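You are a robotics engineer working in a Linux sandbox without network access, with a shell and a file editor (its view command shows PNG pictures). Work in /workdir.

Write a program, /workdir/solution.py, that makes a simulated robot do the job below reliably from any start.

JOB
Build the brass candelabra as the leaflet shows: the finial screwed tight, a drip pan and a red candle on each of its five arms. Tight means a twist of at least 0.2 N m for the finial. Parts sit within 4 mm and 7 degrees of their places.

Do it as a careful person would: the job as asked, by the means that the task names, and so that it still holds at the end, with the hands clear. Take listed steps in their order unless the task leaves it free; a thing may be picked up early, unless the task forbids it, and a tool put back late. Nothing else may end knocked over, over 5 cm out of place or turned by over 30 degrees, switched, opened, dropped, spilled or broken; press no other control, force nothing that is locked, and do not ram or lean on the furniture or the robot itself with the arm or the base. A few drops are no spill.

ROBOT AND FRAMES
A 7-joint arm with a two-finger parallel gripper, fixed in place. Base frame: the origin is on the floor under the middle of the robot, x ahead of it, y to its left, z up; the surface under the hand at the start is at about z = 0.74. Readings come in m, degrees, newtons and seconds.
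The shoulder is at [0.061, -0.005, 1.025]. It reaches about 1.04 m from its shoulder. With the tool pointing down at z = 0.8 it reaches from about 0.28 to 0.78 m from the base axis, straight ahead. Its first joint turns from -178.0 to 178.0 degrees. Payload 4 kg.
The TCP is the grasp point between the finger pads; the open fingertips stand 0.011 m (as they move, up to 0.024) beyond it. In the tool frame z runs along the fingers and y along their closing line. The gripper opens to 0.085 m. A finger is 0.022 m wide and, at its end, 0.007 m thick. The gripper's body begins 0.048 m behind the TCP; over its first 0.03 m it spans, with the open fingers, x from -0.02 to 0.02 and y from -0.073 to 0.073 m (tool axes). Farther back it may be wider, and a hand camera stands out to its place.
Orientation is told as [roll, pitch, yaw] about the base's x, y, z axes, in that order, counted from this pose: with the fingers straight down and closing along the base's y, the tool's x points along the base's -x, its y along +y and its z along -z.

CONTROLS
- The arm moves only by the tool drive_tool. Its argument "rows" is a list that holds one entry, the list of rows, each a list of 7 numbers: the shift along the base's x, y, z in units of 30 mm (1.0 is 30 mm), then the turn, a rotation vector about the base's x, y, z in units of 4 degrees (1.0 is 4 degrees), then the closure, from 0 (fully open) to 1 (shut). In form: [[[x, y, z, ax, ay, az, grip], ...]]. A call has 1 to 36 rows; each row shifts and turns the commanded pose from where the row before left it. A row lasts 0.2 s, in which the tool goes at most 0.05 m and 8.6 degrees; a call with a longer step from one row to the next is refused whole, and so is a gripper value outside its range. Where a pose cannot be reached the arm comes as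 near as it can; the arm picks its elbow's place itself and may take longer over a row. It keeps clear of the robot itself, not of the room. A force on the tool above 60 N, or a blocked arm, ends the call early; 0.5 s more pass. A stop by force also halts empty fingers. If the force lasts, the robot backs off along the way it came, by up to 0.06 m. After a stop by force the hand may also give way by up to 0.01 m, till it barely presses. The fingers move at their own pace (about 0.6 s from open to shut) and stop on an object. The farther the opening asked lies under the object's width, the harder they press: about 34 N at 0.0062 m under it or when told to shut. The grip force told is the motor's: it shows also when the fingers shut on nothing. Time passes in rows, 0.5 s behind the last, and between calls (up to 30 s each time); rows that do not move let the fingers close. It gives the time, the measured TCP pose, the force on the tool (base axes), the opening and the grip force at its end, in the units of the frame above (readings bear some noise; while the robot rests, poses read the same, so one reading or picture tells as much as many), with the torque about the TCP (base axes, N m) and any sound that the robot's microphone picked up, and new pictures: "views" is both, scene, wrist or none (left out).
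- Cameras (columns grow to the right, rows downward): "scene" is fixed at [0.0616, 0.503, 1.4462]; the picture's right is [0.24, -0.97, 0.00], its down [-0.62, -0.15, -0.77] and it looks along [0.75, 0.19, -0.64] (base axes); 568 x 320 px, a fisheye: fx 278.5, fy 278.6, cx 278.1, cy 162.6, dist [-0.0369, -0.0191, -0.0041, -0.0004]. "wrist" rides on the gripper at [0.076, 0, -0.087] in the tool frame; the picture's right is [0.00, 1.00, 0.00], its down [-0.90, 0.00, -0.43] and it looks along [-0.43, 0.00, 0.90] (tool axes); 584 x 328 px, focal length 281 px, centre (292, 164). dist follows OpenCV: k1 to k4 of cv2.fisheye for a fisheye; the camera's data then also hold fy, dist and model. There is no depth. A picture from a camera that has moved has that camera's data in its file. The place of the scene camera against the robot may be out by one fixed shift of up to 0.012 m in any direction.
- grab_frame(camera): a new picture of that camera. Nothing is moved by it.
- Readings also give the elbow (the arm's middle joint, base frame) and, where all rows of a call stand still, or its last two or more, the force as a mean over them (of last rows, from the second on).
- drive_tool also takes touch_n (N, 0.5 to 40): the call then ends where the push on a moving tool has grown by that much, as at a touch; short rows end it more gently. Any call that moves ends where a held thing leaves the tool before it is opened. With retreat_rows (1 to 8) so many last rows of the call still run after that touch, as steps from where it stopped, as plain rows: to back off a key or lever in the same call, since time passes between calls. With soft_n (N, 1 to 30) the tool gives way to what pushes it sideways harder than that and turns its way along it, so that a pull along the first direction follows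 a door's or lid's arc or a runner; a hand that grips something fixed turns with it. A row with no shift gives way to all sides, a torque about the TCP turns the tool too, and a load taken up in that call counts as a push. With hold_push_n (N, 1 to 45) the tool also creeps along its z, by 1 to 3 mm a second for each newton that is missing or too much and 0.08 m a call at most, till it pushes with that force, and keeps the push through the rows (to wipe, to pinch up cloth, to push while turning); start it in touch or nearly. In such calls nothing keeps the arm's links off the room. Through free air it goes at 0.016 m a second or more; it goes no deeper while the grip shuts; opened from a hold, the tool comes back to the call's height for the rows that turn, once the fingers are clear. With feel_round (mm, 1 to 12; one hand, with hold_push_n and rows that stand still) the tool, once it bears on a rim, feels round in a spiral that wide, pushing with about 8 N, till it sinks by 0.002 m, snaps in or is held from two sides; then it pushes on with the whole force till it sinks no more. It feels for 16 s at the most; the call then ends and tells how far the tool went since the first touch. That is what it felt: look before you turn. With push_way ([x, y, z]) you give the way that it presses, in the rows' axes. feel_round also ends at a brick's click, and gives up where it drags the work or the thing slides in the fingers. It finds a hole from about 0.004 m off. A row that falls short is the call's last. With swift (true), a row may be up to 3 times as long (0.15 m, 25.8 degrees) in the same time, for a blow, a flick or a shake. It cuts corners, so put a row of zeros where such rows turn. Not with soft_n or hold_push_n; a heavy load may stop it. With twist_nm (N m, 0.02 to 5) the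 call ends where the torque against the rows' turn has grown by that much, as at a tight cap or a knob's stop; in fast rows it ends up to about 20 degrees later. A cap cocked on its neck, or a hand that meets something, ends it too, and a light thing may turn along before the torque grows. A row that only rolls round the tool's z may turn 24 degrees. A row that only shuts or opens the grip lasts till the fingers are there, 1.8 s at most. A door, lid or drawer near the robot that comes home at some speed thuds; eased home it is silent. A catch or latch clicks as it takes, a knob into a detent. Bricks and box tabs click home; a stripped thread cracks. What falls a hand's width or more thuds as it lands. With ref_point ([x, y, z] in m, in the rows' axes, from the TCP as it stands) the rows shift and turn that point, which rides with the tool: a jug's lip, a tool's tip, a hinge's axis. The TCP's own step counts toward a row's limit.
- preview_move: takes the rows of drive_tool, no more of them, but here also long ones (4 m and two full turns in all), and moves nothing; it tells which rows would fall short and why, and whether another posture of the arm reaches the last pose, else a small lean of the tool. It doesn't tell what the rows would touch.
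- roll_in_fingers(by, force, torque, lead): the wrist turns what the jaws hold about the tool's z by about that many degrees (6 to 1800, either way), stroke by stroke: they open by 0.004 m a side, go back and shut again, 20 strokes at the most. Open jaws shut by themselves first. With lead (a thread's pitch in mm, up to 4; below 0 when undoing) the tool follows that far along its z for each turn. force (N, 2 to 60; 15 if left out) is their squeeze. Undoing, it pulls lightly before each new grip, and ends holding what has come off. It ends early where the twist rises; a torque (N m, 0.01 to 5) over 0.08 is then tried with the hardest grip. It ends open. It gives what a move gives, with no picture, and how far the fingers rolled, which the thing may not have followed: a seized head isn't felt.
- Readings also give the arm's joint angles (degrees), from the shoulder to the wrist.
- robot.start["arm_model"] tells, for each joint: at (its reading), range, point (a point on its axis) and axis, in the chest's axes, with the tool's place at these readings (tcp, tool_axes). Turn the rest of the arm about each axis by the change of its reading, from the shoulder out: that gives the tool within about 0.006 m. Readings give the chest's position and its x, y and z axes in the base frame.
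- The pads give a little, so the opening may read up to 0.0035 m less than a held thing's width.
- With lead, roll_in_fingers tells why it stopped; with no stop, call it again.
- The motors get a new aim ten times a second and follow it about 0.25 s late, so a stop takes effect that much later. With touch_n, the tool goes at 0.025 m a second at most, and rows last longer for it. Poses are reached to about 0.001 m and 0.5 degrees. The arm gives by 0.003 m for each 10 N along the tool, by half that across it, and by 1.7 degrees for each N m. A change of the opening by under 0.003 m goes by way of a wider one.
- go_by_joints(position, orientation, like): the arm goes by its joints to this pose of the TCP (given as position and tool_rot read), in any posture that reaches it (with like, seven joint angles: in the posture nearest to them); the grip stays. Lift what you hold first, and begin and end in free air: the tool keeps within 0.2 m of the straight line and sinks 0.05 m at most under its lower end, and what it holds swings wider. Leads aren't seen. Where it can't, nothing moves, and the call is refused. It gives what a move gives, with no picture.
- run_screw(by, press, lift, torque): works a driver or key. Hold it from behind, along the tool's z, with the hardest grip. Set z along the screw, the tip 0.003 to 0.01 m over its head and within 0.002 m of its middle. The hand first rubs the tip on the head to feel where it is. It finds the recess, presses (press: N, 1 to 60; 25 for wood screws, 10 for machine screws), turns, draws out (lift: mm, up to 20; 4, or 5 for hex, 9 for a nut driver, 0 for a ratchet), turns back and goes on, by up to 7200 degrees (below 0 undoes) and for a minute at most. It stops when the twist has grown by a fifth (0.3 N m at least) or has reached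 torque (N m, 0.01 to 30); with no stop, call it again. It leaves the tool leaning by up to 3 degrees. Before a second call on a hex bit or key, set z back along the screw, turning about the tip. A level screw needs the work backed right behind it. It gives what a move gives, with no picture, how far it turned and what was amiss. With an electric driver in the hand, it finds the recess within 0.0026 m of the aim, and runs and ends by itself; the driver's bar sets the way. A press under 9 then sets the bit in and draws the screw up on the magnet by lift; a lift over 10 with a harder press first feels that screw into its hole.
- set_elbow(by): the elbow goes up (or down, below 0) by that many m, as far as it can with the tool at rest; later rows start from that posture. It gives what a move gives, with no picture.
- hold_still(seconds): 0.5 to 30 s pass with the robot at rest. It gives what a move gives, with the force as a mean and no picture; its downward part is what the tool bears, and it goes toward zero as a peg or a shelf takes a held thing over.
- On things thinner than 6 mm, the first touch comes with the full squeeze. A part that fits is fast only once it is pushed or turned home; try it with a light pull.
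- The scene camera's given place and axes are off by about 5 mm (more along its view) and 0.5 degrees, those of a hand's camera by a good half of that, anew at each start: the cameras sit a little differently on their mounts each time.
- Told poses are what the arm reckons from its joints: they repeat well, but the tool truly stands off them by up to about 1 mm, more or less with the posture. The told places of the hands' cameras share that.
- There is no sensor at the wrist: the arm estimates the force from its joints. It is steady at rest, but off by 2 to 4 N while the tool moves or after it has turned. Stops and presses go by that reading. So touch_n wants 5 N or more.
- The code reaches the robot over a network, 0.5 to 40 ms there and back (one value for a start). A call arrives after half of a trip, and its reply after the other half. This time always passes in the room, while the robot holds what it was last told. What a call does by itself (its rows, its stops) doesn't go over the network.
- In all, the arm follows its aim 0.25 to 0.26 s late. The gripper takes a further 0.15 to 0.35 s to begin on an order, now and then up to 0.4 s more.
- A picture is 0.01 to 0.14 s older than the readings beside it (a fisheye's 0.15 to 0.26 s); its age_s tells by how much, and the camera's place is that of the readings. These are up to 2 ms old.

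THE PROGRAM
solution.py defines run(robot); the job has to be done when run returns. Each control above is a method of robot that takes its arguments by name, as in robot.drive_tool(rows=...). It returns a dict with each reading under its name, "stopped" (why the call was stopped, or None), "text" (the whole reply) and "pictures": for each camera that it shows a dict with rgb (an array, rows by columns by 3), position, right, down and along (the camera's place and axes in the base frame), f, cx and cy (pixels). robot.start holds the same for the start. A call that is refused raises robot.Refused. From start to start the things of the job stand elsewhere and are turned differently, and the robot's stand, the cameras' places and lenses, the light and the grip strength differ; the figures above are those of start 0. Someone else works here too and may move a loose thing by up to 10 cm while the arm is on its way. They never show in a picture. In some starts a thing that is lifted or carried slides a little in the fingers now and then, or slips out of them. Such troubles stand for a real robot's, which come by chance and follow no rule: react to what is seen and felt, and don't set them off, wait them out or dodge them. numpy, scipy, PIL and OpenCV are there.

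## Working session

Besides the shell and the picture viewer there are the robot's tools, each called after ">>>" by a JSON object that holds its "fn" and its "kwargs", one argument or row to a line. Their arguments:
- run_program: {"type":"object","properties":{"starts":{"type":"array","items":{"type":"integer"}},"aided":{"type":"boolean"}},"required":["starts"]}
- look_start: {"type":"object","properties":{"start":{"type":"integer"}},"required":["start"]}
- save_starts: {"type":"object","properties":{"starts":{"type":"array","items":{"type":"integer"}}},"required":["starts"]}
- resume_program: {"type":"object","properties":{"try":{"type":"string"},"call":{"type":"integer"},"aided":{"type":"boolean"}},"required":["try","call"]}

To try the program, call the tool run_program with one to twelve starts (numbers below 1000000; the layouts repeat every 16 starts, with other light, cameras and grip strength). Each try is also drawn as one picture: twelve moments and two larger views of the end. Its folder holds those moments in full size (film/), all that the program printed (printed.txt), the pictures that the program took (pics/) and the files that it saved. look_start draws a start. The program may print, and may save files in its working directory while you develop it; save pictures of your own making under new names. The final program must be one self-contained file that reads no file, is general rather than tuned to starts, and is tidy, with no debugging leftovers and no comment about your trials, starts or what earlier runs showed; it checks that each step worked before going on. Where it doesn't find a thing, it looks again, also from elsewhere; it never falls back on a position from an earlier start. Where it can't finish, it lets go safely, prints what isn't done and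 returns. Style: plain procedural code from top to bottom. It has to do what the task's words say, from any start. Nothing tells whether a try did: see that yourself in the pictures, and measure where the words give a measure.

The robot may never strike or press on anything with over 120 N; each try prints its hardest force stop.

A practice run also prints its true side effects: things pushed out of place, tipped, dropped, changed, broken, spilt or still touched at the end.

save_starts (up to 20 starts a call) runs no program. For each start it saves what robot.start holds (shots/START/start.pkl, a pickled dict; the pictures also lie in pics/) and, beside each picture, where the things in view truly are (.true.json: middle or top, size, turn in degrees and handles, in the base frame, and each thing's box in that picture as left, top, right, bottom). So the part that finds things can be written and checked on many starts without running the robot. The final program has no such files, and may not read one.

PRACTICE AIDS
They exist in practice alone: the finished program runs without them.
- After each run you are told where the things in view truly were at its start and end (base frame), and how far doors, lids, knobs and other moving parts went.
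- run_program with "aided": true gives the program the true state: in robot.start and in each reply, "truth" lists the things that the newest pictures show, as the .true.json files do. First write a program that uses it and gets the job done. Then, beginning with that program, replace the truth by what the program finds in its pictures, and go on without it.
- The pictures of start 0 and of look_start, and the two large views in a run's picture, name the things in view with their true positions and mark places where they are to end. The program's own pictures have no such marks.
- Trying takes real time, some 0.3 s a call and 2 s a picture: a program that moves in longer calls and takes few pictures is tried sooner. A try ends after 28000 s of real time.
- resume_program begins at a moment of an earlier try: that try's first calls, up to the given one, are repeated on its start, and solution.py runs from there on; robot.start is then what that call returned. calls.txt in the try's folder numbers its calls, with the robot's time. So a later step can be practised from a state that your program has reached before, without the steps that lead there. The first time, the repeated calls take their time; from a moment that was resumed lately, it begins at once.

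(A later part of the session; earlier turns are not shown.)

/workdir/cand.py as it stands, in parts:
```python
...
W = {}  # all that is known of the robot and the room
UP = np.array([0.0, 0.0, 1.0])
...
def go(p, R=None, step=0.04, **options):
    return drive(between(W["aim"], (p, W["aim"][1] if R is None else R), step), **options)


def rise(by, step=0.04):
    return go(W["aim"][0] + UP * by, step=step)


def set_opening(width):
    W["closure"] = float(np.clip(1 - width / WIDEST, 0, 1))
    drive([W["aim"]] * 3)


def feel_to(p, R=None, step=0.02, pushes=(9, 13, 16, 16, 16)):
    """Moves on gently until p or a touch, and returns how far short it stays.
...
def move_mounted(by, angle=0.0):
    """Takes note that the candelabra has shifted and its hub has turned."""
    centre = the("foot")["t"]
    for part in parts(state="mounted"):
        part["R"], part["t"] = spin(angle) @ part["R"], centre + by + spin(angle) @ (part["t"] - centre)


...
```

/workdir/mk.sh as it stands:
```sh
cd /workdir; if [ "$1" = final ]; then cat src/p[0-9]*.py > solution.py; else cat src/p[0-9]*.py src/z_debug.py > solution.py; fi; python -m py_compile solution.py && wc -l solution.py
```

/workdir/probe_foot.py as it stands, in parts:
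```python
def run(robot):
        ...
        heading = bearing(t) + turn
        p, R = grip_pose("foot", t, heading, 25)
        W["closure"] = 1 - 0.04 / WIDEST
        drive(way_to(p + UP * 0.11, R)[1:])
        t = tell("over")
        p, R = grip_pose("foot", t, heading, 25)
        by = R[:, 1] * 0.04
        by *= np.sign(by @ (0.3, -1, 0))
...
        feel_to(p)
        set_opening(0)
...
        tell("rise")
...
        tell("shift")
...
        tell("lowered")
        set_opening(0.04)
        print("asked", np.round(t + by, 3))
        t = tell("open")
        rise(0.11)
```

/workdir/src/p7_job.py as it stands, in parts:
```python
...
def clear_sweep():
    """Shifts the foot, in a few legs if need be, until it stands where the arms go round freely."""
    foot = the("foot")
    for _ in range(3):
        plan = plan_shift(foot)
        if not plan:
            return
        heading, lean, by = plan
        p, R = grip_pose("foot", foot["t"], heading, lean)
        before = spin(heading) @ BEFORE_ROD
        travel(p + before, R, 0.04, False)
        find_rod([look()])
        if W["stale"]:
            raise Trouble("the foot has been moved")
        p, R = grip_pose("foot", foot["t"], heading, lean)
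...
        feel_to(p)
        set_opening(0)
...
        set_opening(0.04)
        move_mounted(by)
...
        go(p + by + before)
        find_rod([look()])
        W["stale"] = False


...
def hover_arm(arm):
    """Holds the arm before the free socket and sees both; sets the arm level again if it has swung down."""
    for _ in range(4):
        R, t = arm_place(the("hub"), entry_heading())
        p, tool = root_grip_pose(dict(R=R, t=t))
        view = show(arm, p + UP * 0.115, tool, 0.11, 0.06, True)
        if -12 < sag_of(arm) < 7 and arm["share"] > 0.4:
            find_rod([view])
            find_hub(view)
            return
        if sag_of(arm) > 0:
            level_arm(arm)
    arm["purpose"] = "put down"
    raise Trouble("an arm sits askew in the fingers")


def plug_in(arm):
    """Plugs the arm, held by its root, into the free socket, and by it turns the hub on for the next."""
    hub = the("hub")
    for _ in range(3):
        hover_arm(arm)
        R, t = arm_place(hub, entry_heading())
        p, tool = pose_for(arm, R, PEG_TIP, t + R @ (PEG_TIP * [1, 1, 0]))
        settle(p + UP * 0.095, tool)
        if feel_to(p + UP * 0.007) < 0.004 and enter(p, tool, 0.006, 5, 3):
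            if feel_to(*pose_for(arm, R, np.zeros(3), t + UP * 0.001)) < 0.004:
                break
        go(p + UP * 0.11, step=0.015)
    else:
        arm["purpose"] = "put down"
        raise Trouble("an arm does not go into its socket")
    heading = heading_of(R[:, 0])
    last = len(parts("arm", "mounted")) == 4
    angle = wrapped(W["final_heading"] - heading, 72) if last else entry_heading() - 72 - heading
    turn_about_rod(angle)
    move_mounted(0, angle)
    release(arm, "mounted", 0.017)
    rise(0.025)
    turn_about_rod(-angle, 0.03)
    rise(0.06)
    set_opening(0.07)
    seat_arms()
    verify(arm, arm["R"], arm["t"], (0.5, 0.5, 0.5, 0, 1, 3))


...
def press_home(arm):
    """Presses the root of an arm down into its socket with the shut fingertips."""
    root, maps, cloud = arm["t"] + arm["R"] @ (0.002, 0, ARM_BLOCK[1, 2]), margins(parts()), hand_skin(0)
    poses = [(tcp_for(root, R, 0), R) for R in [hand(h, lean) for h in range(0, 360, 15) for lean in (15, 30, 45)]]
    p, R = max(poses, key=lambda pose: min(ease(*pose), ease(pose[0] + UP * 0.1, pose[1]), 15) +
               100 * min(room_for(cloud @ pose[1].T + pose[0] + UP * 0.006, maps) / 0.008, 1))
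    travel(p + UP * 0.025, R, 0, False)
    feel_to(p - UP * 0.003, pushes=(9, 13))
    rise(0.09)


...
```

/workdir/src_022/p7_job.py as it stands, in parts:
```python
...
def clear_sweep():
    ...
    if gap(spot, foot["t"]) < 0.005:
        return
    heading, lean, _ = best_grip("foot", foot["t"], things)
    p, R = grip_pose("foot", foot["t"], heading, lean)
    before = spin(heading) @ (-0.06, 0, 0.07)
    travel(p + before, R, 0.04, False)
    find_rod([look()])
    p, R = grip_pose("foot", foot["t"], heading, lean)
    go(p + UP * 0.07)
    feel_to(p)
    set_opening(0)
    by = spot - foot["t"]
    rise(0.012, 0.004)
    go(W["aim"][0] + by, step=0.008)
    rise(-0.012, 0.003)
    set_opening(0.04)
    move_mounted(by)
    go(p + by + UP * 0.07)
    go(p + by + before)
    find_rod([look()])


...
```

>>> {"fn": "resume_program", "kwargs": {
  "try": "029_start44",
  "call": 104,
  "aided": true
}}

```text
start 44: the program ran to its end; ended at 243 s after 48 calls; force stops 0; side effects: none; picture: runs/030_start44/film.png
truly, at the start (base frame, m): candelabra foot middle [0.33, 0.555, 0.837], turned -37.0 degrees; thick baluster middle [0.139, 0.552, 0.767], turned -60.0 degrees; five socket hub middle [0.165, 0.435, 0.751], turned -15.0 degrees; hub cover middle [0.275, 0.333, 0.745], turned -60.0 degrees; slim baluster middle [0.346, 0.369, 0.762], turned -17.0 degrees; drip pan middle [0.45, 0.395, 0.745], turned -35.0 degrees; dinner candle middle [0.533, 0.463, 0.803], turned -48.0 degrees; candelabra arm middle [0.1, 0.782, 0.791], turned 47.0 degrees; drip pan middle [0.494, 0.323, 0.745], turned -51.0 degrees; dinner candle middle [0.565, 0.428, 0.803], turned -48.0 degrees; candelabra arm middle [0.134, 0.749, 0.791],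 turned 47.0 degrees; drip pan middle [0.595, 0.265, 0.745], turned -42.0 degrees; dinner candle middle [0.597, 0.394, 0.803], turned -48.0 degrees; candelabra arm middle [0.168, 0.717, 0.791], turned 47.0 degrees; drip pan middle [0.386, 0.302, 0.745], turned -24.0 degrees; dinner candle middle [0.628, 0.359, 0.803], turned -48.0 degrees
truly, at the end (base frame, m): candelabra foot middle [0.317, 0.581, 0.837], turned -43.0 degrees; thick baluster middle [0.317, 0.581, 0.803], turned -2.0 degrees; five socket hub middle [0.317, 0.581, 0.842], turned -97.0 degrees; hub cover middle [0.275, 0.333, 0.745], turned -60.0 degrees; slim baluster middle [0.346, 0.369, 0.762], turned -17.0 degrees; candelabra arm middle [0.065, 0.814, 0.791], turned 47.0 degrees; drip pan middle [0.45, 0.395, 0.745], turned -35.0 degrees; dinner candle middle [0.533, 0.463, 0.803], turned -48.0 degrees; candelabra arm middle [0.1, 0.782, 0.791], turned 47.0 degrees; drip pan middle [0.494, 0.323, 0.745], turned -51.0 degrees; dinner candle middle [0.565, 0.428, 0.803], turned -48.0 degrees; candelabra arm middle [0.134, 0.749, 0.791], turned 47.0 degrees; drip pan middle [0.595, 0.265, 0.745], turned -42.0 degrees; dinner candle middle [0.597, 0.394, 0.803], turned -48.0 degrees; candelabra arm middle [0.168, 0.717, 0.791], turned 47.0 degrees; drip pan middle [0.386, 0.302, 0.745], turned -24.0 degrees
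over     p [0.3178 0.6003 1.0112] F [-1.6, -0.4, -2.9] T [0.07, -0.32, 0.0] w 0.04 gf 0.1 foot [0.323, 0.597, 0.837] z [0.74, 0.934] tilt 0
rise     p [0.3177 0.5986 0.9268] F [-2.4, -3.1, -12.6] T [-0.05, 0.04, -0.1] w 0.0081 gf 20.1 foot [0.322, 0.597, 0.837] z [0.74, 0.934] tilt 0
shift    p [0.3042 0.5679 0.9339] F [2.8, 8.9, -9.7] T [0.39, -0.21, -0.05] w 0.0089 gf 20.0 foot [0.312, 0.573, 0.842] z [0.738, 0.946] tilt 5
lowered  p [0.3056 0.5711 0.9328] F [3.5, 11.2, 6.0] T [0.44, -0.36, 0.12] w 0.0081 gf 20.4 foot [0.313, 0.574, 0.841] z [0.739, 0.943] tilt 4
asked [0.307 0.56  0.74 ]
open     p [0.3052 0.571  0.9328] F [0.8, 1.0, 1.2] T [-0.04, 0.12, -0.05] w 0.0396 gf 0.1 foot [0.315, 0.58, 0.837] z [0.74, 0.934] tilt 0
over     p [0.3132 0.5743 1.0122] F [-0.2, 0.3, 0.7] T [0.02, -0.11, 0.0] w 0.0396 gf 0.1 foot [0.315, 0.58, 0.837] z [0.74, 0.934] tilt 0
rise     p [0.3126 0.5747 0.9227] F [1.9, 2.9, -14.9] T [0.14, 0.2, 0.04] w 0.0081 gf 19.7 foot [0.315, 0.58, 0.837] z [0.74, 0.934] tilt 0
shift    p [0.3393 0.5618 0.9321] F [-11.2, 3.3, -5.9] T [0.28, 0.48, 0.04] w 0.0111 gf 19.5 foot [0.33, 0.573, 0.846] z [0.737, 0.955] tilt 9
lowered  p [0.3384 0.5663 0.9312] F [-12.2, 5.0, 8.0] T [0.47, 0.76, 0.06] w 0.0107 gf 19.5 foot [0.33, 0.576, 0.845] z [0.737, 0.954] tilt 8
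asked [0.352 0.564 0.74 ]
open     p [0.3288 0.5699 0.9294] F [1.5, -0.3, -0.9] T [0.02, 0.25, 0.11] w 0.0396 gf 0.1 foot [0.317, 0.581, 0.837] z [0.74, 0.934] tilt 0
```

```bash
cd /workdir && cp final_022.py solution.py
```

```text
(no output)
```

```bash
cd /workdir && sed -i 's/foot=(0.008, 0.155, 0.17, (25, 15, 35))/foot=(0.008, 0.13, 0.145, (25, 15, 35))/; s/^BEFORE_ROD = np.array(\[-0.06, 0, 0.07\])/BEFORE_ROD = np.array([-0.06, 0, 0.095])/' src/p6_grip.py && python - <<'E'
s=open('src/p7_job.py').read()
old='''        go(p + UP * 0.07)
        feel_to(p)
        set_opening(0)
        rise(0.011, 0.004)
        go(W["aim"][0] + by + UP * 0.002, step=0.004)
        rise(-0.013, 0.003)
        set_opening(0.04)
        move_mounted(by)
        go(p + by + UP * 0.07)
'''
new='''        go(p + UP * before)
        feel_to(p)
        set_opening(0)
        rise(0.01, 0.004)
        go(W["aim"][0] + by + UP * 0.008, step=0.004)
        rise(-0.018, 0.003)
        set_opening(0.04)
        move_mounted(by)
        go(p + by + UP * before)
'''
assert old in s
open('src/p7_job.py','w').write(s.replace(old,new))
s=open('probe_foot.py').read()
s=s.replace('rise(0.011, 0.004)','rise(0.01, 0.004)').replace('UP * 0.002, step','UP * 0.008, step').replace('rise(-0.013','rise(-0.018').replace('UP * 0.09','UP * 0.11').replace('rise(0.09)','rise(0.11)').replace('go(p + UP * 0.07, R)','go(p + UP * 0.095, R)')
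open('probe_foot.py','w').write(s)
E
cat src/p[0-9]*.py > cand.py; cat cand.py probe_foot.py > solution.py; grep -n "BEFORE_ROD =\|foot=(0.008" cand.py
```

```text
1259:GRIPS = dict(foot=(0.008, 0.13, 0.145, (25, 15, 35)), thick=(0.0416, 0.009, 0.018, (25,)),
1267:BEFORE_ROD = np.array([-0.06, 0, 0.095])  # from the grip on the rod to where the hand looks at the foot
```

>>> {"fn": "resume_program", "kwargs": {
  "try": "029_start44",
  "call": 104,
  "aided": true
}}

```text
start 44: the program ran to its end; ended at 246 s after 47 calls; force stops 0; side effects: none; picture: runs/031_start44/film.png
truly, at the start (base frame, m): candelabra foot middle [0.33, 0.555, 0.837], turned -37.0 degrees; thick baluster middle [0.139, 0.552, 0.767], turned -60.0 degrees; five socket hub middle [0.165, 0.435, 0.751], turned -15.0 degrees; hub cover middle [0.275, 0.333, 0.745], turned -60.0 degrees; slim baluster middle [0.346, 0.369, 0.762], turned -17.0 degrees; drip pan middle [0.45, 0.395, 0.745], turned -35.0 degrees; dinner candle middle [0.533, 0.463, 0.803], turned -48.0 degrees; candelabra arm middle [0.1, 0.782, 0.791], turned 47.0 degrees; drip pan middle [0.494, 0.323, 0.745], turned -51.0 degrees; dinner candle middle [0.565, 0.428, 0.803], turned -48.0 degrees; candelabra arm middle [0.134, 0.749, 0.791], turned 47.0 degrees; drip pan middle [0.595, 0.265, 0.745], turned -42.0 degrees; dinner candle middle [0.597, 0.394, 0.803], turned -48.0 degrees; candelabra arm middle [0.168, 0.717, 0.791], turned 47.0 degrees; drip pan middle [0.386, 0.302, 0.745], turned -24.0 degrees; dinner candle middle [0.628, 0.359, 0.803], turned -48.0 degrees
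truly, at the end (base frame, m): candelabra foot middle [0.341, 0.555, 0.837], turned -53.0 degrees; thick baluster middle [0.34, 0.555, 0.803], turned -12.0 degrees; five socket hub middle [0.341, 0.555, 0.842], turned -106.0 degrees; hub cover middle [0.275, 0.333, 0.745], turned -60.0 degrees; slim baluster middle [0.346, 0.369, 0.762], turned -17.0 degrees; candelabra arm middle [0.065, 0.814, 0.791], turned 47.0 degrees; drip pan middle [0.45, 0.395, 0.745], turned -35.0 degrees; dinner candle middle [0.533, 0.463, 0.803], turned -48.0 degrees; candelabra arm middle [0.1, 0.782, 0.791], turned 47.0 degrees; drip pan middle [0.494, 0.323, 0.745], turned -51.0 degrees; dinner candle middle [0.565, 0.428, 0.803], turned -48.0 degrees; candelabra arm middle [0.134, 0.749, 0.791], turned 47.0 degrees; drip pan middle [0.595, 0.265, 0.745], turned -42.0 degrees; dinner candle middle [0.597, 0.394, 0.803], turned -48.0 degrees; candelabra arm middle [0.168, 0.717, 0.791], turned 47.0 degrees; drip pan middle [0.386, 0.302, 0.745], turned -24.0 degrees
over     p [0.3179 0.6004 1.0069] F [-1.5, 0.0, -3.1] T [-0.01, -0.31, -0.08] w 0.04 gf 0.1 foot [0.323, 0.597, 0.837] z [0.74, 0.934] tilt 0
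rise     p [0.3179 0.5986 0.9004] F [-3.5, -3.1, -12.4] T [-0.03, 0.03, -0.02] w 0.0081 gf 19.7 foot [0.322, 0.597, 0.837] z [0.74, 0.934] tilt 0
shift    p [0.3032 0.5662 0.9147] F [2.2, 6.4, -12.1] T [0.02, 0.01, -0.08] w 0.0081 gf 19.8 foot [0.309, 0.566, 0.838] z [0.74, 0.937] tilt 1
lowered  p [0.3051 0.5693 0.9131] F [3.2, 6.5, 11.2] T [-0.08, 0.03, 0.09] w 0.0081 gf 19.5 foot [0.31, 0.568, 0.837] z [0.74, 0.934] tilt 0
asked [0.307 0.56  0.74 ]
open     p [0.3051 0.5694 0.9131] F [-0.2, 0.0, 2.3] T [0.05, 0.02, 0.03] w 0.0396 gf 0.1 foot [0.31, 0.568, 0.837] z [0.74, 0.934] tilt 0
over     p [0.3069 0.5639 1.0066] F [-0.1, -0.2, 1.2] T [-0.01, -0.04, -0.06] w 0.0396 gf 0.0 foot [0.31, 0.568, 0.837] z [0.74, 0.934] tilt 0
rise     p [0.3076 0.5629 0.8988] F [0.7, 3.1, -12.6] T [0.06, -0.17, 0.03] w 0.0081 gf 20.4 foot [0.31, 0.568, 0.837] z [0.74, 0.934] tilt 0
shift    p [0.3384 0.5484 0.907 ] F [-3.6, 4.5, -10.5] T [-0.04, 0.25, 0.06] w 0.0081 gf 19.7 foot [0.341, 0.555, 0.837] z [0.74, 0.934] tilt 0
lowered  p [0.3386 0.5492 0.905 ] F [-6.5, -2.4, 10.1] T [-0.02, 0.25, 0.14] w 0.0081 gf 19.6 foot [0.341, 0.555, 0.837] z [0.74, 0.934] tilt 0
asked [0.347 0.552 0.74 ]
open     p [0.3386 0.5492 0.905 ] F [1.0, 0.2, 0.7] T [-0.04, 0.14, 0.1] w 0.0396 gf 0.0 foot [0.341, 0.555, 0.837] z [0.74, 0.934] tilt 0
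```

```bash
cd /workdir && cp final_022.py solution.py && python t30.py | tail -13
```

```text
runs/020_start0 start slack 7 []
runs/020_start1 start slack 9 []
runs/020_start10 start slack 11 []
runs/020_start12 start slack 30 []
runs/020_start13 start slack 44 []
runs/020_start14 start slack 23 []
runs/020_start2 start slack 14 []
runs/020_start3 start slack 24 []
runs/020_start4 start slack 1 []
runs/020_start5 start slack 21 []
runs/020_start7 start slack 8 []
runs/020_start8 start slack 18 []
142 need 91 left 0 worst 0.001538008451461792 [51 91]
```

```bash
cd /workdir && sh mk.sh final && python lint.py && cmp solution.py cand.py && cp solution.py final_032.py && rm -rf src_032 && cp -r src src_032 && grep -n "def plan_shift" -A58 solution.py
```

```text
2246 solution.py
unused ['run']
shadow plan_odd_grip {'carried'}
shadowed call leave {'set_down'}
['aim', 'bare', 'calibrated', 'closure', 'clutter', 'dropped', 'final_heading', 'fix', 'flipped', 'holders', 'lens', 'mount', 'opening', 'p', 'parts', 'reply', 'robot', 'shoulder', 'sight', 'skins', 'stale', 'stuck', 'table', 'tight', 'tone']
long [] 2247
1801:def plan_shift(foot):
1802-    """If the arms, as they go round, would meet something, or the foot stands out of easy reach: the heading and
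1803-    lean of a grip on its rod, and a shift that mends it. Else None.
1804-
1805-    A weak grip bears only some of the foot's weight, and the foot tips unless it is drawn along the closing line.
1806-    """
1807-    things, cells, t = parts(state="loose") + parts(state="fallen"), map_cells(), foot["t"]
1808-    top, reach = heights(things), gap(cells, W["shoulder"])
1809-    slack = np.min([room_below(top, 0.062) - 0.132, room_below(top, 0.098) - 0.147, 0.66 - reach, reach - 0.5], axis=0)
1810-    if slack[cell_of(t)] >= 0:
1811-        return None
1812-    floor, maps, cloud, best, plan = room_below(top, -0.01), margins(things), hand_skin(0.04), -np.inf, None
1813-    for lean, turn in itertools.product(GRIPS["foot"][3], sorted(range(-120, 121, 6), key=abs)):
1814-        heading = bearing(t) + turn
1815-        p, R = grip_pose("foot", t, heading, lean)
1816-        shifts = np.outer(np.arange(-0.128, 0.13, 0.004), R[:, 1])
1817-        way = np.min([floor[cell_of(t + shifts * s)] for s in (0.4, 0.7, 1)], axis=0)
1818-        score = np.minimum(slack[cell_of(t + shifts)], 0.008) + 3 * np.minimum(way - 0.075, 0)
1819-        score -= 0.1 * gap(shifts, (0, 0))
1820-        by, before = shifts[score.argmax()], spin(heading) @ BEFORE_ROD
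1821-        if score.max() > best + 0.0005 and all(ease(q, R) > 0 and room_for(cloud @ R.T + q, maps)
1822-                                               for q in (p, p + by, p + before, p + by + before)):
1823-            best, plan = score.max(), (heading, lean, by)
1824-    return plan if plan and gap(plan[2], (0, 0)) > 0.005 else None
1825-
1826-
1827-def clear_sweep():
1828-    """Shifts the foot, in a few legs if need be, until it stands where the arms go round freely."""
1829-    foot = the("foot")
1830-    for _ in range(3):
1831-        plan = plan_shift(foot)
1832-        if not plan:
1833-            return
1834-        heading, lean, by = plan
1835-        p, R = grip_pose("foot", foot["t"], heading, lean)
1836-        before = spin(heading) @ BEFORE_ROD
1837-        travel(p + before, R, 0.04, False)
1838-        find_rod([look()])
1839-        if W["stale"]:
1840-            raise Trouble("the foot has been moved")
1841-        p, R = grip_pose("foot", foot["t"], heading, lean)
1842-        go(p + UP * before)
1843-        feel_to(p)
1844-        set_opening(0)
1845-        rise(0.01, 0.004)
1846-        go(W["aim"][0] + by + UP * 0.008, step=0.004)
1847-        rise(-0.018, 0.003)
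1848-        set_opening(0.04)
1849-        move_mounted(by)
1850-        go(p + by + UP * before)
1851-        go(p + by + before)
1852-        find_rod([look()])
1853-        W["stale"] = False
1854-
1855-
1856-def plan_arms():
1857-    """Chooses how the arms will stand at the end, and returns the loose parts that they would shut in."""
1858-    foot, plans = the("foot"), []
1859-    near = [p for p in parts(state="loose") if p["kind"] != "arm" and gap(p["t"], foot["t"]) < 0.22]
```

>>> {"fn": "run_program", "kwargs": {
  "starts": [52,53,54,55,56,57,58,59,60,61,62,63]
}}

```text
start 52: the program ran to its end; ended at 1591 s after 766 calls; force stops 0; side effects: none; picture: runs/032_start52/film.png
truly, at the start (base frame, m): candelabra foot middle [0.321, 0.572, 0.837], turned -57.0 degrees; thick baluster middle [0.207, 0.508, 0.767], turned -47.0 degrees; five socket hub middle [0.152, 0.459, 0.751], turned -53.0 degrees; hub cover middle [0.225, 0.347, 0.745], turned -12.0 degrees; slim baluster middle [0.296, 0.372, 0.762], turned -40.0 degrees; candelabra arm middle [0.076, 0.812, 0.791], turned 50.0 degrees; drip pan middle [0.371, 0.412, 0.745], turned -47.0 degrees; dinner candle middle [0.497, 0.447, 0.803], turned -48.0 degrees; candelabra arm middle [0.112, 0.782, 0.791], turned 50.0 degrees; drip pan middle [0.481, 0.324, 0.745], turned -23.0 degrees; dinner candle middle [0.528, 0.411, 0.803], turned -48.0 degrees; candelabra arm middle [0.148, 0.751, 0.791], turned 50.0 degrees; drip pan middle [0.555, 0.219, 0.745], turned -38.0 degrees; dinner candle middle [0.559, 0.376, 0.803], turned -48.0 degrees; candelabra arm middle [0.183, 0.721, 0.791], turned 50.0 degrees; drip pan middle [0.352, 0.256, 0.745], turned -66.0 degrees
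truly, at the end (base frame, m): candelabra foot middle [0.321, 0.572, 0.837], turned -57.0 degrees; five socket hub middle [0.321, 0.572, 0.842], turned -39.0 degrees; hub cover middle [0.321, 0.572, 0.87], turned -137.0 degrees; slim baluster middle [0.322, 0.572, 0.898], turned -113.0 degrees; candelabra arm middle [0.294, 0.5, 0.847], turned -111.0 degrees; drip pan middle [0.425, 0.64, 0.864], turned -115.0 degrees; dinner candle middle [0.424, 0.64, 0.92], turned 37.0 degrees; candelabra arm middle [0.301, 0.647, 0.847], turned 105.0 degrees; drip pan middle [0.289, 0.691, 0.864], turned -48.0 degrees; dinner candle middle [0.289, 0.691, 0.92], turned 42.0 degrees; candelabra arm middle [0.386, 0.615, 0.847], turned 33.0 degrees; drip pan middle [0.278, 0.456, 0.864], turned -36.0 degrees; dinner candle middle [0.418, 0.496, 0.92], turned 28.0 degrees; candelabra arm middle [0.382, 0.524, 0.847], turned -39.0 degrees; drip pan middle [0.417, 0.496, 0.864], turned 89.0 degrees; dinner candle middle [0.198, 0.578, 0.92], turned 55.0 degrees
Setback: the finial slipped out of the fingers.
Setback: the arm slipped out of the fingers.
The candelabra is built.

start 53: the program ran to its end; ended at 1028 s after 513 calls; force stops 0; side effects: none; picture: runs/032_start53/film.png
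truly, at the start (base frame, m): candelabra foot middle [0.323, 0.571, 0.837], turned -44.0 degrees; thick baluster middle [0.178, 0.535, 0.767], turned -52.0 degrees; five socket hub middle [0.122, 0.452, 0.751], turned -41.0 degrees; hub cover middle [0.219, 0.42, 0.745], turned -81.0 degrees; slim baluster middle [0.303, 0.443, 0.762], turned -63.0 degrees; candelabra arm middle [0.059, 0.815, 0.791], turned 45.0 degrees; drip pan middle [0.391, 0.457, 0.745], turned -66.0 degrees; dinner candle middle [0.521, 0.482, 0.803], turned -45.0 degrees; candelabra arm middle [0.092, 0.782, 0.791], turned 45.0 degrees; drip pan middle [0.441, 0.385, 0.745], turned -62.0 degrees; dinner candle middle [0.554, 0.449, 0.803], turned -45.0 degrees; candelabra arm middle [0.125, 0.748, 0.791], turned 45.0 degrees; drip pan middle [0.539, 0.193, 0.745], turned -12.0 degrees; dinner candle middle [0.587, 0.416, 0.803], turned -45.0 degrees; candelabra arm middle [0.158, 0.715, 0.791], turned 45.0 degrees; drip pan middle [0.331, 0.28, 0.745], turned -83.0 degrees
truly, at the end (base frame, m): candelabra foot middle [0.323, 0.571, 0.837], turned -44.0 degrees; thick baluster middle [0.322, 0.571, 0.803], turned -139.0 degrees; five socket hub middle [0.322, 0.571, 0.842], turned -121.0 degrees; hub cover middle [0.323, 0.571, 0.87], turned -16.0 degrees; slim baluster middle [0.323, 0.571, 0.898], turned -120.0 degrees; candelabra arm middle [0.247, 0.588, 0.847], turned 167.0 degrees; drip pan middle [0.203, 0.599, 0.864], turned -131.0 degrees; dinner candle middle [0.313, 0.694, 0.92], turned 49.0 degrees; candelabra arm middle [0.373, 0.512, 0.847], turned -49.0 degrees; drip pan middle [0.312, 0.694, 0.864], turned -111.0 degrees; dinner candle middle [0.436, 0.619, 0.92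], turned 32.0 degrees; candelabra arm middle [0.394, 0.601, 0.847], turned 23.0 degrees; drip pan middle [0.258, 0.464, 0.864], turned -171.0 degrees; dinner candle middle [0.202, 0.599, 0.92], turned 54.0 degrees; candelabra arm middle [0.282, 0.504, 0.847], turned -121.0 degrees; drip pan middle [0.435, 0.618, 0.864], turned -169.0 degrees
The candelabra is built.

start 54: the program ran to its end; ended at 1063 s after 538 calls; force stops 0; side effects: none; picture: runs/032_start54/film.png
truly, at the start (base frame, m): candelabra foot middle [0.317, 0.559, 0.837], turned -39.0 degrees; thick baluster middle [0.164, 0.435, 0.767], turned -18.0 degrees; five socket hub middle [0.101, 0.51, 0.751], turned -40.0 degrees; hub cover middle [0.288, 0.327, 0.745], turned -40.0 degrees; slim baluster middle [0.279, 0.412, 0.762], turned -47.0 degrees; candelabra arm middle [0.093, 0.795, 0.791], turned 52.0 degrees; drip pan middle [0.428, 0.414, 0.745], turned -32.0 degrees; dinner candle middle [0.452, 0.508, 0.803], turned -44.0 degrees; candelabra arm middle [0.13, 0.766, 0.791], turned 52.0 degrees; drip pan middle [0.49, 0.31, 0.745], turned -32.0 degrees; dinner candle middle [0.486, 0.475, 0.803], turned -44.0 degrees; candelabra arm middle [0.167, 0.737, 0.791], turned 52.0 degrees; drip pan middle [0.559, 0.242, 0.745], turned -48.0 degrees; dinner candle middle [0.52, 0.442, 0.803], turned -44.0 degrees; candelabra arm middle [0.204, 0.708, 0.791], turned 52.0 degrees; drip pan middle [0.333, 0.234, 0.745], turned -18.0 degrees
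truly, at the end (base frame, m): candelabra foot middle [0.291, 0.514, 0.837], turned -40.0 degrees; thick baluster middle [0.29, 0.513, 0.803], turned -110.0 degrees; five socket hub middle [0.29, 0.513, 0.842], turned -47.0 degrees; hub cover middle [0.291, 0.514, 0.87], turned -139.0 degrees; slim baluster middle [0.291, 0.514, 0.898], turned 87.0 degrees; candelabra arm middle [0.214, 0.528, 0.847], turned 169.0 degrees; drip pan middle [0.275, 0.635, 0.864], turned 106.0 degrees; dinner candle middle [0.275, 0.636, 0.92], turned 65.0 degrees; candelabra arm middle [0.344, 0.457, 0.847], turned -46.0 degrees; drip pan middle [0.17, 0.536, 0.864], turned 12.0 degrees; dinner candle middle [0.402, 0.566, 0.92], turned 36.0 degrees; candelabra arm middle [0.361, 0.547, 0.847], turned 25.0 degrees; drip pan middle [0.231, 0.405, 0.864], turned -17.0 degrees; dinner candle middle [0.169, 0.537, 0.92], turned 51.0 degrees; candelabra arm middle [0.253, 0.445, 0.847], turned -119.0 degrees; drip pan middle [0.401, 0.566, 0.864], turned 140.0 degrees
The candelabra is built.

start 55: the program ran to its end; ended at 1101 s after 546 calls; force stops 0; side effects: none; picture: runs/032_start55/film.png
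truly, at the start (base frame, m): candelabra foot middle [0.304, 0.53, 0.837], turned -45.0 degrees; thick baluster middle [0.169, 0.568, 0.767], turned -43.0 degrees; five socket hub middle [0.121, 0.491, 0.751], turned -39.0 degrees; hub cover middle [0.18, 0.394, 0.745], turned -48.0 degrees; slim baluster middle [0.296, 0.345, 0.762], turned -55.0 degrees; candelabra arm middle [0.109, 0.815, 0.791], turned 48.0 degrees; drip pan middle [0.379, 0.42, 0.745], turned -70.0 degrees; dinner candle middle [0.508, 0.49, 0.803], turned -44.0 degrees; candelabra arm middle [0.144, 0.783, 0.791], turned 48.0 degrees; drip pan middle [0.476, 0.336, 0.745], turned -22.0 degrees; dinner candle middle [0.542, 0.457, 0.803], turned -44.0 degrees; candelabra arm middle [0.178, 0.752, 0.791], turned 48.0 degrees; drip pan middle [0.573, 0.252, 0.745], turned -9.0 degrees; dinner candle middle [0.576, 0.424, 0.803], turned -44.0 degrees; candelabra arm middle [0.213, 0.72, 0.791], turned 48.0 degrees; drip pan middle [0.321, 0.269, 0.745], turned -15.0 degrees
truly, at the end (base frame, m): candelabra foot middle [0.304, 0.53, 0.837], turned -45.0 degrees; five socket hub middle [0.304, 0.53, 0.842], turned -101.0 degrees; hub cover middle [0.304, 0.531, 0.87], turned -16.0 degrees; slim baluster middle [0.305, 0.53, 0.898], turned -116.0 degrees; candelabra arm middle [0.227, 0.52, 0.847], turned -173.0 degrees; drip pan middle [0.395, 0.614, 0.864], turned -135.0 degrees; dinner candle middle [0.394, 0.614, 0.92], turned 39.0 degrees; candelabra arm middle [0.372, 0.492, 0.847], turned -29.0 degrees; drip pan middle [0.251, 0.641, 0.864], turned -88.0 degrees; dinner candle middle [0.251, 0.641, 0.92], turned 46.0 degrees; candelabra arm middle [0.361, 0.583, 0.847], turned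 43.0 degrees; drip pan middle [0.281, 0.408, 0.864], turned 148.0 degrees; dinner candle middle [0.412, 0.47, 0.92], turned 29.0 degrees; candelabra arm middle [0.289, 0.453, 0.847], turned -101.0 degrees; drip pan middle [0.411, 0.47, 0.864], turned -177.0 degrees; dinner candle middle [0.182, 0.515, 0.92], turned 47.0 degrees
Setback: the fingers did not get hold of the hub.
The candelabra is built.

start 56: the program ran to its end; ended at 5332 s after 2102 calls; force stops 0; side effects: cb arm on the floor; picture: runs/032_start56/film.png
truly, at the start (base frame, m): candelabra foot middle [0.326, 0.534, 0.837], turned -43.0 degrees; thick baluster middle [0.116, 0.539, 0.767], turned -63.0 degrees; five socket hub middle [0.207, 0.48, 0.751], turned -45.0 degrees; hub cover middle [0.154, 0.405, 0.745], turned -25.0 degrees; slim baluster middle [0.23, 0.377, 0.762], turned -37.0 degrees; candelabra arm middle [0.105, 0.798, 0.791], turned 43.0 degrees; drip pan middle [0.366, 0.374, 0.745], turned -53.0 degrees; dinner candle middle [0.534, 0.463, 0.803], turned -51.0 degrees; candelabra arm middle [0.137, 0.764, 0.791], turned 43.0 degrees; drip pan middle [0.472, 0.333, 0.745], turned -53.0 degrees; dinner candle middle [0.564, 0.426, 0.803], turned -51.0 degrees; candelabra arm middle [0.169, 0.729, 0.791], turned 43.0 degrees; drip pan middle [0.601, 0.247, 0.745], turned -69.0 degrees; dinner candle middle [0.593, 0.39, 0.803], turned -51.0 degrees; candelabra arm middle [0.201, 0.695, 0.791], turned 43.0 degrees; drip pan middle [0.333, 0.266, 0.745], turned -47.0 degrees
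truly, at the end (base frame, m): candelabra foot middle [0.326, 0.534, 0.837], turned -43.0 degrees; thick baluster middle [0.325, 0.534, 0.803], turned -152.0 degrees; five socket hub middle [-0.017, 0.754, 0.751], turned -27.0 degrees; hub cover middle [0.154, 0.405, 0.745], turned -25.0 degrees; slim baluster middle [0.23, 0.377, 0.762], turned -37.0 degrees; candelabra arm middle [0.189, 0.602, 0.756], turned 40.0 degrees; drip pan middle [0.071, 0.59, 0.745], turned 173.0 degrees; dinner candle middle [0.537, 0.464, 0.803], turned -44.0 degrees; candelabra arm middle [0.415, 0.154, 0.752], turned 119.0 degrees; drip pan middle [0.474, 0.331, 0.745], turned -52.0 degrees; dinner candle middle [0.565, 0.428, 0.803], turned -54.0 degrees; drip pan middle [0.601, 0.247, 0.745], turned -69.0 degrees; dinner candle middle [0.594, 0.391, 0.803], turned -52.0 degrees; candelabra arm middle [0.381, 0.222, 0.752], turned -135.0 degrees; drip pan middle [0.314, 0.276, 0.745], turned -50.0 degrees; dinner candle middle [0.623, 0.353, 0.803], turned -52.0 degrees
Setback: the arm is not in its place.
Setback: the arm is not in its place.
Setback: the arm is not in its place.
Setback: the arm is not in its place.
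Setback: the arm is not in its place.
Setback: the arm is not in its place.
Setback: the arm slipped out of the fingers.
Setback: the arm is not in its place.
Setback: things are no longer as they were round the arm.
Setback: the arm slipped out of the fingers.
Setback: the arm is not in its place.
Not done: arms (0 of 5 on), hub cover (0 of 1 on), slim baluster (0 of 1 on), finial (0 of 1 on), drip pans (0 of 5 on), candles (0 of 5 on), tightening the finial

start 57: the program ran to its end; ended at 1682 s after 832 calls; force stops 0; side effects: none; picture: runs/032_start57/film.png
truly, at the start (base frame, m): candelabra foot middle [0.286, 0.506, 0.837], turned -45.0 degrees; thick baluster middle [0.115, 0.521, 0.767], turned -18.0 degrees; five socket hub middle [0.155, 0.429, 0.751], turned -36.0 degrees; hub cover middle [0.218, 0.38, 0.745], turned -51.0 degrees; slim baluster middle [0.293, 0.345, 0.762], turned -62.0 degrees; candelabra arm middle [0.109, 0.791, 0.791], turned 43.0 degrees; drip pan middle [0.39, 0.414, 0.745], turned -46.0 degrees; dinner candle middle [0.462, 0.512, 0.803], turned -41.0 degrees; candelabra arm middle [0.141, 0.757, 0.791], turned 43.0 degrees; drip pan middle [0.492, 0.32, 0.745], turned -31.0 degrees; dinner candle middle [0.498, 0.481, 0.803], turned -41.0 degrees; candelabra arm middle [0.173, 0.722, 0.791], turned 43.0 degrees; drip pan middle [0.591, 0.251, 0.745], turned -50.0 degrees; dinner candle middle [0.533, 0.45, 0.803], turned -41.0 degrees; candelabra arm middle [0.205, 0.688, 0.791], turned 43.0 degrees; drip pan middle [0.358, 0.266, 0.745], turned -34.0 degrees
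truly, at the end (base frame, m): candelabra foot middle [0.286, 0.506, 0.837], turned -45.0 degrees; five socket hub middle [0.286, 0.505, 0.842], turned -128.0 degrees; hub cover middle [0.286, 0.506, 0.87], turned 177.0 degrees; slim baluster middle [0.286, 0.506, 0.898], turned -94.0 degrees; candelabra arm middle [0.213, 0.532, 0.847], turned 160.0 degrees; drip pan middle [0.209, 0.408, 0.864], turned 130.0 degrees; dinner candle middle [0.29, 0.629, 0.92], turned -102.0 degrees; candelabra arm middle [0.329, 0.441, 0.847], turned -56.0 degrees; drip pan middle [0.404, 0.539, 0.864], turned -46.0 degrees; dinner candle middle [0.404, 0.54, 0.92], turned 30.0 degrees; candelabra arm middle [0.36, 0.527, 0.847], turned 16.0 degrees; drip pan middle [0.355, 0.404, 0.864], turned 89.0 degrees; dinner candle middle [0.17, 0.548, 0.92], turned 53.0 degrees; candelabra arm middle [0.238, 0.444, 0.847], turned -128.0 degrees; drip pan middle [0.289, 0.629, 0.864], turned 40.0 degrees; dinner candle middle [0.355, 0.403, 0.92], turned 26.0 degrees
Setback: the hub slipped out of the fingers.
Setback: the pan slipped out of the fingers.
Setback: the cover slipped out of the fingers.
Setback: the finial slipped out of the fingers.
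The candelabra is built.

start 58: the program ran to its end; ended at 1079 s after 520 calls; force stops 0; side effects: none; picture: runs/032_start58/film.png
truly, at the start (base frame, m): candelabra foot middle [0.337, 0.564, 0.837], turned -41.0 degrees; thick baluster middle [0.239, 0.482, 0.767], turned -16.0 degrees; five socket hub middle [0.163, 0.444, 0.751], turned -49.0 degrees; hub cover middle [0.245, 0.335, 0.745], turned -62.0 degrees; slim baluster middle [0.286, 0.425, 0.762], turned -39.0 degrees; candelabra arm middle [0.056, 0.804, 0.791], turned 41.0 degrees; drip pan middle [0.386, 0.426, 0.745], turned -26.0 degrees; dinner candle middle [0.513, 0.427, 0.803], turned -50.0 degrees; candelabra arm middle [0.086, 0.768, 0.791], turned 41.0 degrees; drip pan middle [0.453, 0.358, 0.745], turned -43.0 degrees; dinner candle middle [0.543, 0.391, 0.803], turned -50.0 degrees; candelabra arm middle [0.117, 0.732, 0.791], turned 41.0 degrees; drip pan middle [0.566, 0.238, 0.745], turned -43.0 degrees; dinner candle middle [0.574, 0.355, 0.803], turned -50.0 degrees; candelabra arm middle [0.147, 0.696, 0.791], turned 41.0 degrees; drip pan middle [0.353, 0.3, 0.745], turned -16.0 degrees
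truly, at the end (base frame, m): candelabra foot middle [0.337, 0.564, 0.837], turned -41.0 degrees; thick baluster middle [0.336, 0.564, 0.803], turned 38.0 degrees; five socket hub middle [0.336, 0.564, 0.842], turned -62.0 degrees; hub cover middle [0.337, 0.564, 0.87], turned 176.0 degrees; slim baluster middle [0.337, 0.564, 0.898], turned -95.0 degrees; candelabra arm middle [0.282, 0.508, 0.847], turned -135.0 degrees; drip pan middle [0.226, 0.619, 0.864], turned -91.0 degrees; dinner candle middle [0.354, 0.685, 0.92], turned 57.0 degrees; candelabra arm middle [0.413, 0.576, 0.847], turned 10.0 degrees; drip pan middle [0.354, 0.685, 0.864], turned -79.0 degrees; dinner candle middle [0.458, 0.584, 0.92], turned 28.0 degrees; candelabra arm middle [0.348, 0.64, 0.847], turned 81.0 degrees; drip pan middle [0.25, 0.476, 0.864], turned 72.0 degrees; dinner candle middle [0.226, 0.619, 0.92], turned 50.0 degrees; candelabra arm middle [0.372, 0.495, 0.847], turned -62.0 degrees; drip pan middle [0.458, 0.584, 0.864], turned -68.0 degrees
The candelabra is built.

start 59: the program ran to its end; ended at 1079 s after 552 calls; force stops 0; side effects: none; picture: runs/032_start59/film.png
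truly, at the start (base frame, m): candelabra foot middle [0.342, 0.562, 0.837], turned -46.0 degrees; thick baluster middle [0.212, 0.594, 0.767], turned -56.0 degrees; five socket hub middle [0.187, 0.469, 0.751], turned -51.0 degrees; hub cover middle [0.244, 0.371, 0.745], turned -33.0 degrees; slim baluster middle [0.259, 0.447, 0.762], turned -35.0 degrees; candelabra arm middle [-0.001, 0.746, 0.791], turned 48.0 degrees; drip pan middle [0.366, 0.378, 0.745], turned -36.0 degrees; dinner candle middle [0.455, 0.504, 0.803], turned -39.0 degrees; candelabra arm middle [0.034, 0.714, 0.791], turned 48.0 degrees; drip pan middle [0.482, 0.327, 0.745], turned -55.0 degrees; dinner candle middle [0.491, 0.474, 0.803], turned -39.0 degrees; candelabra arm middle [0.068, 0.682, 0.791], turned 48.0 degrees; drip pan middle [0.636, 0.309, 0.745], turned -45.0 degrees; dinner candle middle [0.528, 0.445, 0.803], turned -39.0 degrees; candelabra arm middle [0.103, 0.651, 0.791], turned 48.0 degrees; drip pan middle [0.296, 0.304, 0.745], turned -48.0 degrees
truly, at the end (base frame, m): candelabra foot middle [0.295, 0.542, 0.837], turned -54.0 degrees; thick baluster middle [0.295, 0.541, 0.803], turned -118.0 degrees; five socket hub middle [0.295, 0.541, 0.842], turned -118.0 degrees; hub cover middle [0.295, 0.542, 0.87], turned -111.0 degrees; slim baluster middle [0.295, 0.542, 0.898], turned -91.0 degrees; candelabra arm middle [0.218, 0.555, 0.847], turned 170.0 degrees; drip pan middle [0.278, 0.663, 0.864], turned -116.0 degrees; dinner candle middle [0.277, 0.663, 0.92], turned 21.0 degrees; candelabra arm middle [0.348, 0.485, 0.847], turned -46.0 degrees; drip pan middle [0.173, 0.564, 0.864], turned -124.0 degrees; dinner candle middle [0.405, 0.595, 0.92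], turned 33.0 degrees; candelabra arm middle [0.364, 0.575, 0.847], turned 26.0 degrees; drip pan middle [0.235, 0.433, 0.864], turned -17.0 degrees; dinner candle middle [0.173, 0.564, 0.92], turned 56.0 degrees; candelabra arm middle [0.257, 0.473, 0.846], turned -119.0 degrees; drip pan middle [0.405, 0.595, 0.864], turned -137.0 degrees
The candelabra is built.

start 60: the program ran to its end; ended at 1258 s after 668 calls; force stops 0; side effects: none; picture: runs/032_start60/film.png
truly, at the start (base frame, m): candelabra foot middle [0.33, 0.555, 0.837], turned -37.0 degrees; thick baluster middle [0.139, 0.552, 0.767], turned -60.0 degrees; five socket hub middle [0.165, 0.435, 0.751], turned -15.0 degrees; hub cover middle [0.275, 0.333, 0.745], turned -60.0 degrees; slim baluster middle [0.346, 0.369, 0.762], turned -17.0 degrees; candelabra arm middle [0.065, 0.814, 0.791], turned 47.0 degrees; drip pan middle [0.45, 0.395, 0.745], turned -35.0 degrees; dinner candle middle [0.533, 0.463, 0.803], turned -48.0 degrees; candelabra arm middle [0.1, 0.782, 0.791], turned 47.0 degrees; drip pan middle [0.494, 0.323, 0.745], turned -51.0 degrees; dinner candle middle [0.565, 0.428, 0.803], turned -48.0 degrees; candelabra arm middle [0.134, 0.749, 0.791], turned 47.0 degrees; drip pan middle [0.595, 0.265, 0.745], turned -42.0 degrees; dinner candle middle [0.597, 0.394, 0.803], turned -48.0 degrees; candelabra arm middle [0.168, 0.717, 0.791], turned 47.0 degrees; drip pan middle [0.386, 0.302, 0.745], turned -24.0 degrees
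truly, at the end (base frame, m): candelabra foot middle [0.33, 0.555, 0.837], turned -37.0 degrees; thick baluster middle [0.33, 0.555, 0.803], turned -17.0 degrees; five socket hub middle [0.33, 0.554, 0.842], turned -37.0 degrees; hub cover middle [0.331, 0.555, 0.87], turned -8.0 degrees; slim baluster middle [0.33, 0.555, 0.898], turned -95.0 degrees; candelabra arm middle [0.252, 0.556, 0.847], turned 179.0 degrees; drip pan middle [0.431, 0.625, 0.864], turned -94.0 degrees; dinner candle middle [0.431, 0.625, 0.92], turned 37.0 degrees; candelabra arm middle [0.392, 0.508, 0.847], turned -37.0 degrees; drip pan middle [0.428, 0.48, 0.864], turned -63.0 degrees; dinner candle middle [0.295, 0.673, 0.92], turned -46.0 degrees; candelabra arm middle [0.394, 0.599, 0.847], turned 35.0 degrees; drip pan middle [0.289, 0.438, 0.864], turned 76.0 degrees; dinner candle middle [0.429, 0.48, 0.92], turned 28.0 degrees; candelabra arm middle [0.304, 0.481, 0.847], turned -109.0 degrees; drip pan middle [0.295, 0.672, 0.864], turned 83.0 degrees
Setback: the pan slipped out of the fingers.
Setback: the pan slipped out of the fingers.
Setback: a candle does not go onto its cup.
The candelabra is built.

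start 61: the program ran to its end; ended at 1054 s after 519 calls; force stops 0; side effects: none; picture: runs/032_start61/film.png
truly, at the start (base frame, m): candelabra foot middle [0.331, 0.543, 0.837], turned -42.0 degrees; thick baluster middle [0.129, 0.521, 0.767], turned -37.0 degrees; five socket hub middle [0.168, 0.439, 0.751], turned -40.0 degrees; hub cover middle [0.249, 0.36, 0.745], turned -44.0 degrees; slim baluster middle [0.291, 0.403, 0.762], turned -20.0 degrees; drip pan middle [0.4, 0.407, 0.745], turned -31.0 degrees; dinner candle middle [0.524, 0.477, 0.803], turned -44.0 degrees; candelabra arm middle [0.087, 0.764, 0.791], turned 46.0 degrees; drip pan middle [0.503, 0.368, 0.745], turned -49.0 degrees; dinner candle middle [0.558, 0.444, 0.803], turned -44.0 degrees; candelabra arm middle [0.12, 0.731, 0.791], turned 46.0 degrees; drip pan middle [0.569, 0.251, 0.745], turned -20.0 degrees; dinner candle middle [0.591, 0.412, 0.803], turned -44.0 degrees; candelabra arm middle [0.154, 0.698, 0.791], turned 46.0 degrees; drip pan middle [0.391, 0.276, 0.745], turned -55.0 degrees; dinner candle middle [0.625, 0.379, 0.803], turned -44.0 degrees
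truly, at the end (base frame, m): candelabra foot middle [0.331, 0.543, 0.837], turned -42.0 degrees; thick baluster middle [0.331, 0.542, 0.803], turned 10.0 degrees; five socket hub middle [0.331, 0.543, 0.842], turned -10.0 degrees; hub cover middle [0.332, 0.543, 0.87], turned 16.0 degrees; slim baluster middle [0.331, 0.542, 0.898], turned 12.0 degrees; candelabra arm middle [0.261, 0.509, 0.847], turned -154.0 degrees; drip pan middle [0.388, 0.652, 0.864], turned 77.0 degrees; dinner candle middle [0.388, 0.652, 0.92], turned 53.0 degrees; candelabra arm middle [0.407, 0.53, 0.847], turned -10.0 degrees; drip pan middle [0.245, 0.631, 0.864], turned -43.0 degrees; dinner candle middle [0.245, 0.632, 0.92], turned 47.0 degrees; candelabra arm middle [0.367, 0.612, 0.847], turned 62.0 degrees; drip pan middle [0.22, 0.488, 0.864], turned 7.0 degrees; dinner candle middle [0.452, 0.522, 0.92], turned 31.0 degrees; candelabra arm middle [0.342, 0.466, 0.847], turned -82.0 degrees; drip pan middle [0.452, 0.522, 0.864], turned -93.0 degrees
The candelabra is built.

start 62: the program ran to its end; ended at 1372 s after 719 calls; force stops 0; side effects: none; picture: runs/032_start62/film.png
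truly, at the start (base frame, m): candelabra foot middle [0.297, 0.563, 0.837], turned -46.0 degrees; thick baluster middle [0.155, 0.545, 0.767], turned -44.0 degrees; five socket hub middle [0.148, 0.448, 0.751], turned -41.0 degrees; hub cover middle [0.211, 0.373, 0.745], turned -15.0 degrees; slim baluster middle [0.338, 0.454, 0.762], turned -21.0 degrees; candelabra arm middle [-0.018, 0.739, 0.791], turned 43.0 degrees; drip pan middle [0.373, 0.397, 0.745], turned -51.0 degrees; dinner candle middle [0.5, 0.416, 0.803], turned -37.0 degrees; candelabra arm middle [0.014, 0.705, 0.791], turned 43.0 degrees; drip pan middle [0.479, 0.329, 0.745], turned -47.0 degrees; dinner candle middle [0.538, 0.388, 0.803], turned -37.0 degrees; candelabra arm middle [0.046, 0.671, 0.791], turned 43.0 degrees; drip pan middle [0.533, 0.267, 0.745], turned -34.0 degrees; dinner candle middle [0.575, 0.36, 0.803], turned -37.0 degrees; candelabra arm middle [0.078, 0.637, 0.791], turned 43.0 degrees; drip pan middle [0.31, 0.328, 0.745], turned -46.0 degrees
truly, at the end (base frame, m): candelabra foot middle [0.299, 0.563, 0.837], turned -45.0 degrees; five socket hub middle [0.299, 0.563, 0.842], turned -94.0 degrees; hub cover middle [0.299, 0.564, 0.87], turned 23.0 degrees; slim baluster middle [0.299, 0.563, 0.898], turned 45.0 degrees; candelabra arm middle [0.224, 0.544, 0.847], turned -166.0 degrees; drip pan middle [0.378, 0.658, 0.864], turned -69.0 degrees; dinner candle middle [0.378, 0.658, 0.92], turned 44.0 degrees; candelabra arm middle [0.371, 0.535, 0.847], turned -22.0 degrees; drip pan middle [0.413, 0.517, 0.864], turned -41.0 degrees; dinner candle middle [0.234, 0.667, 0.92], turned 49.0 degrees; candelabra arm middle [0.349, 0.623, 0.847], turned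 50.0 degrees; drip pan middle [0.29, 0.44, 0.864], turned -22.0 degrees; dinner candle middle [0.414, 0.518, 0.92], turned 27.0 degrees; candelabra arm middle [0.294, 0.486, 0.846], turned -94.0 degrees; drip pan middle [0.233, 0.667, 0.864], turned -84.0 degrees; dinner candle middle [0.18, 0.534, 0.92], turned 50.0 degrees
Setback: things are no longer as they were round the cover.
Setback: the slim does not go onto the rod.
Setback: things are no longer as they were round the slim.
Setback: the pan slipped out of the fingers.
The candelabra is built.

start 63: the program ran to its end; ended at 1198 s after 601 calls; force stops 0; side effects: none; picture: runs/032_start63/film.png
truly, at the start (base frame, m): candelabra foot middle [0.32, 0.576, 0.837], turned -15.0 degrees; thick baluster middle [0.123, 0.522, 0.767], turned -47.0 degrees; five socket hub middle [0.201, 0.477, 0.751], turned -66.0 degrees; hub cover middle [0.277, 0.321, 0.745], turned -56.0 degrees; slim baluster middle [0.241, 0.406, 0.762], turned -23.0 degrees; candelabra arm middle [0.1, 0.828, 0.791], turned 42.0 degrees; drip pan middle [0.392, 0.406, 0.745], turned -48.0 degrees; dinner candle middle [0.502, 0.477, 0.803], turned -58.0 degrees; candelabra arm middle [0.132, 0.793, 0.791], turned 42.0 degrees; drip pan middle [0.461, 0.338, 0.745], turned -54.0 degrees; dinner candle middle [0.528, 0.437, 0.803], turned -58.0 degrees; candelabra arm middle [0.163, 0.758, 0.791], turned 42.0 degrees; drip pan middle [0.544, 0.202, 0.745], turned -37.0 degrees; dinner candle middle [0.553, 0.397, 0.803], turned -58.0 degrees; candelabra arm middle [0.194, 0.722, 0.791], turned 42.0 degrees; drip pan middle [0.374, 0.293, 0.745], turned -48.0 degrees
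truly, at the end (base frame, m): candelabra foot middle [0.321, 0.576, 0.837], turned -16.0 degrees; thick baluster middle [0.321, 0.576, 0.803], turned -140.0 degrees; five socket hub middle [0.32, 0.575, 0.842], turned -112.0 degrees; hub cover middle [0.32, 0.576, 0.87], turned -154.0 degrees; slim baluster middle [0.321, 0.576, 0.898], turned 26.0 degrees; candelabra arm middle [0.243, 0.581, 0.847], turned 176.0 degrees; drip pan middle [0.425, 0.64, 0.864], turned -109.0 degrees; dinner candle middle [0.425, 0.641, 0.92], turned 15.0 degrees; candelabra arm middle [0.38, 0.525, 0.847], turned -40.0 degrees; drip pan middle [0.291, 0.696, 0.864], turned 47.0 degrees; dinner candle middle [0.292, 0.695, 0.92], turned 44.0 degrees; candelabra arm middle [0.386, 0.616, 0.847], turned 32.0 degrees; drip pan middle [0.197, 0.585, 0.864], turned -28.0 degrees; dinner candle middle [0.414, 0.496, 0.92], turned 27.0 degrees; candelabra arm middle [0.291, 0.503, 0.847], turned -112.0 degrees; drip pan middle [0.415, 0.496, 0.864], turned -78.0 degrees
Setback: the fingers did not get hold of the hub.
Setback: the arm slipped out of the fingers.
The candelabra is built.
```

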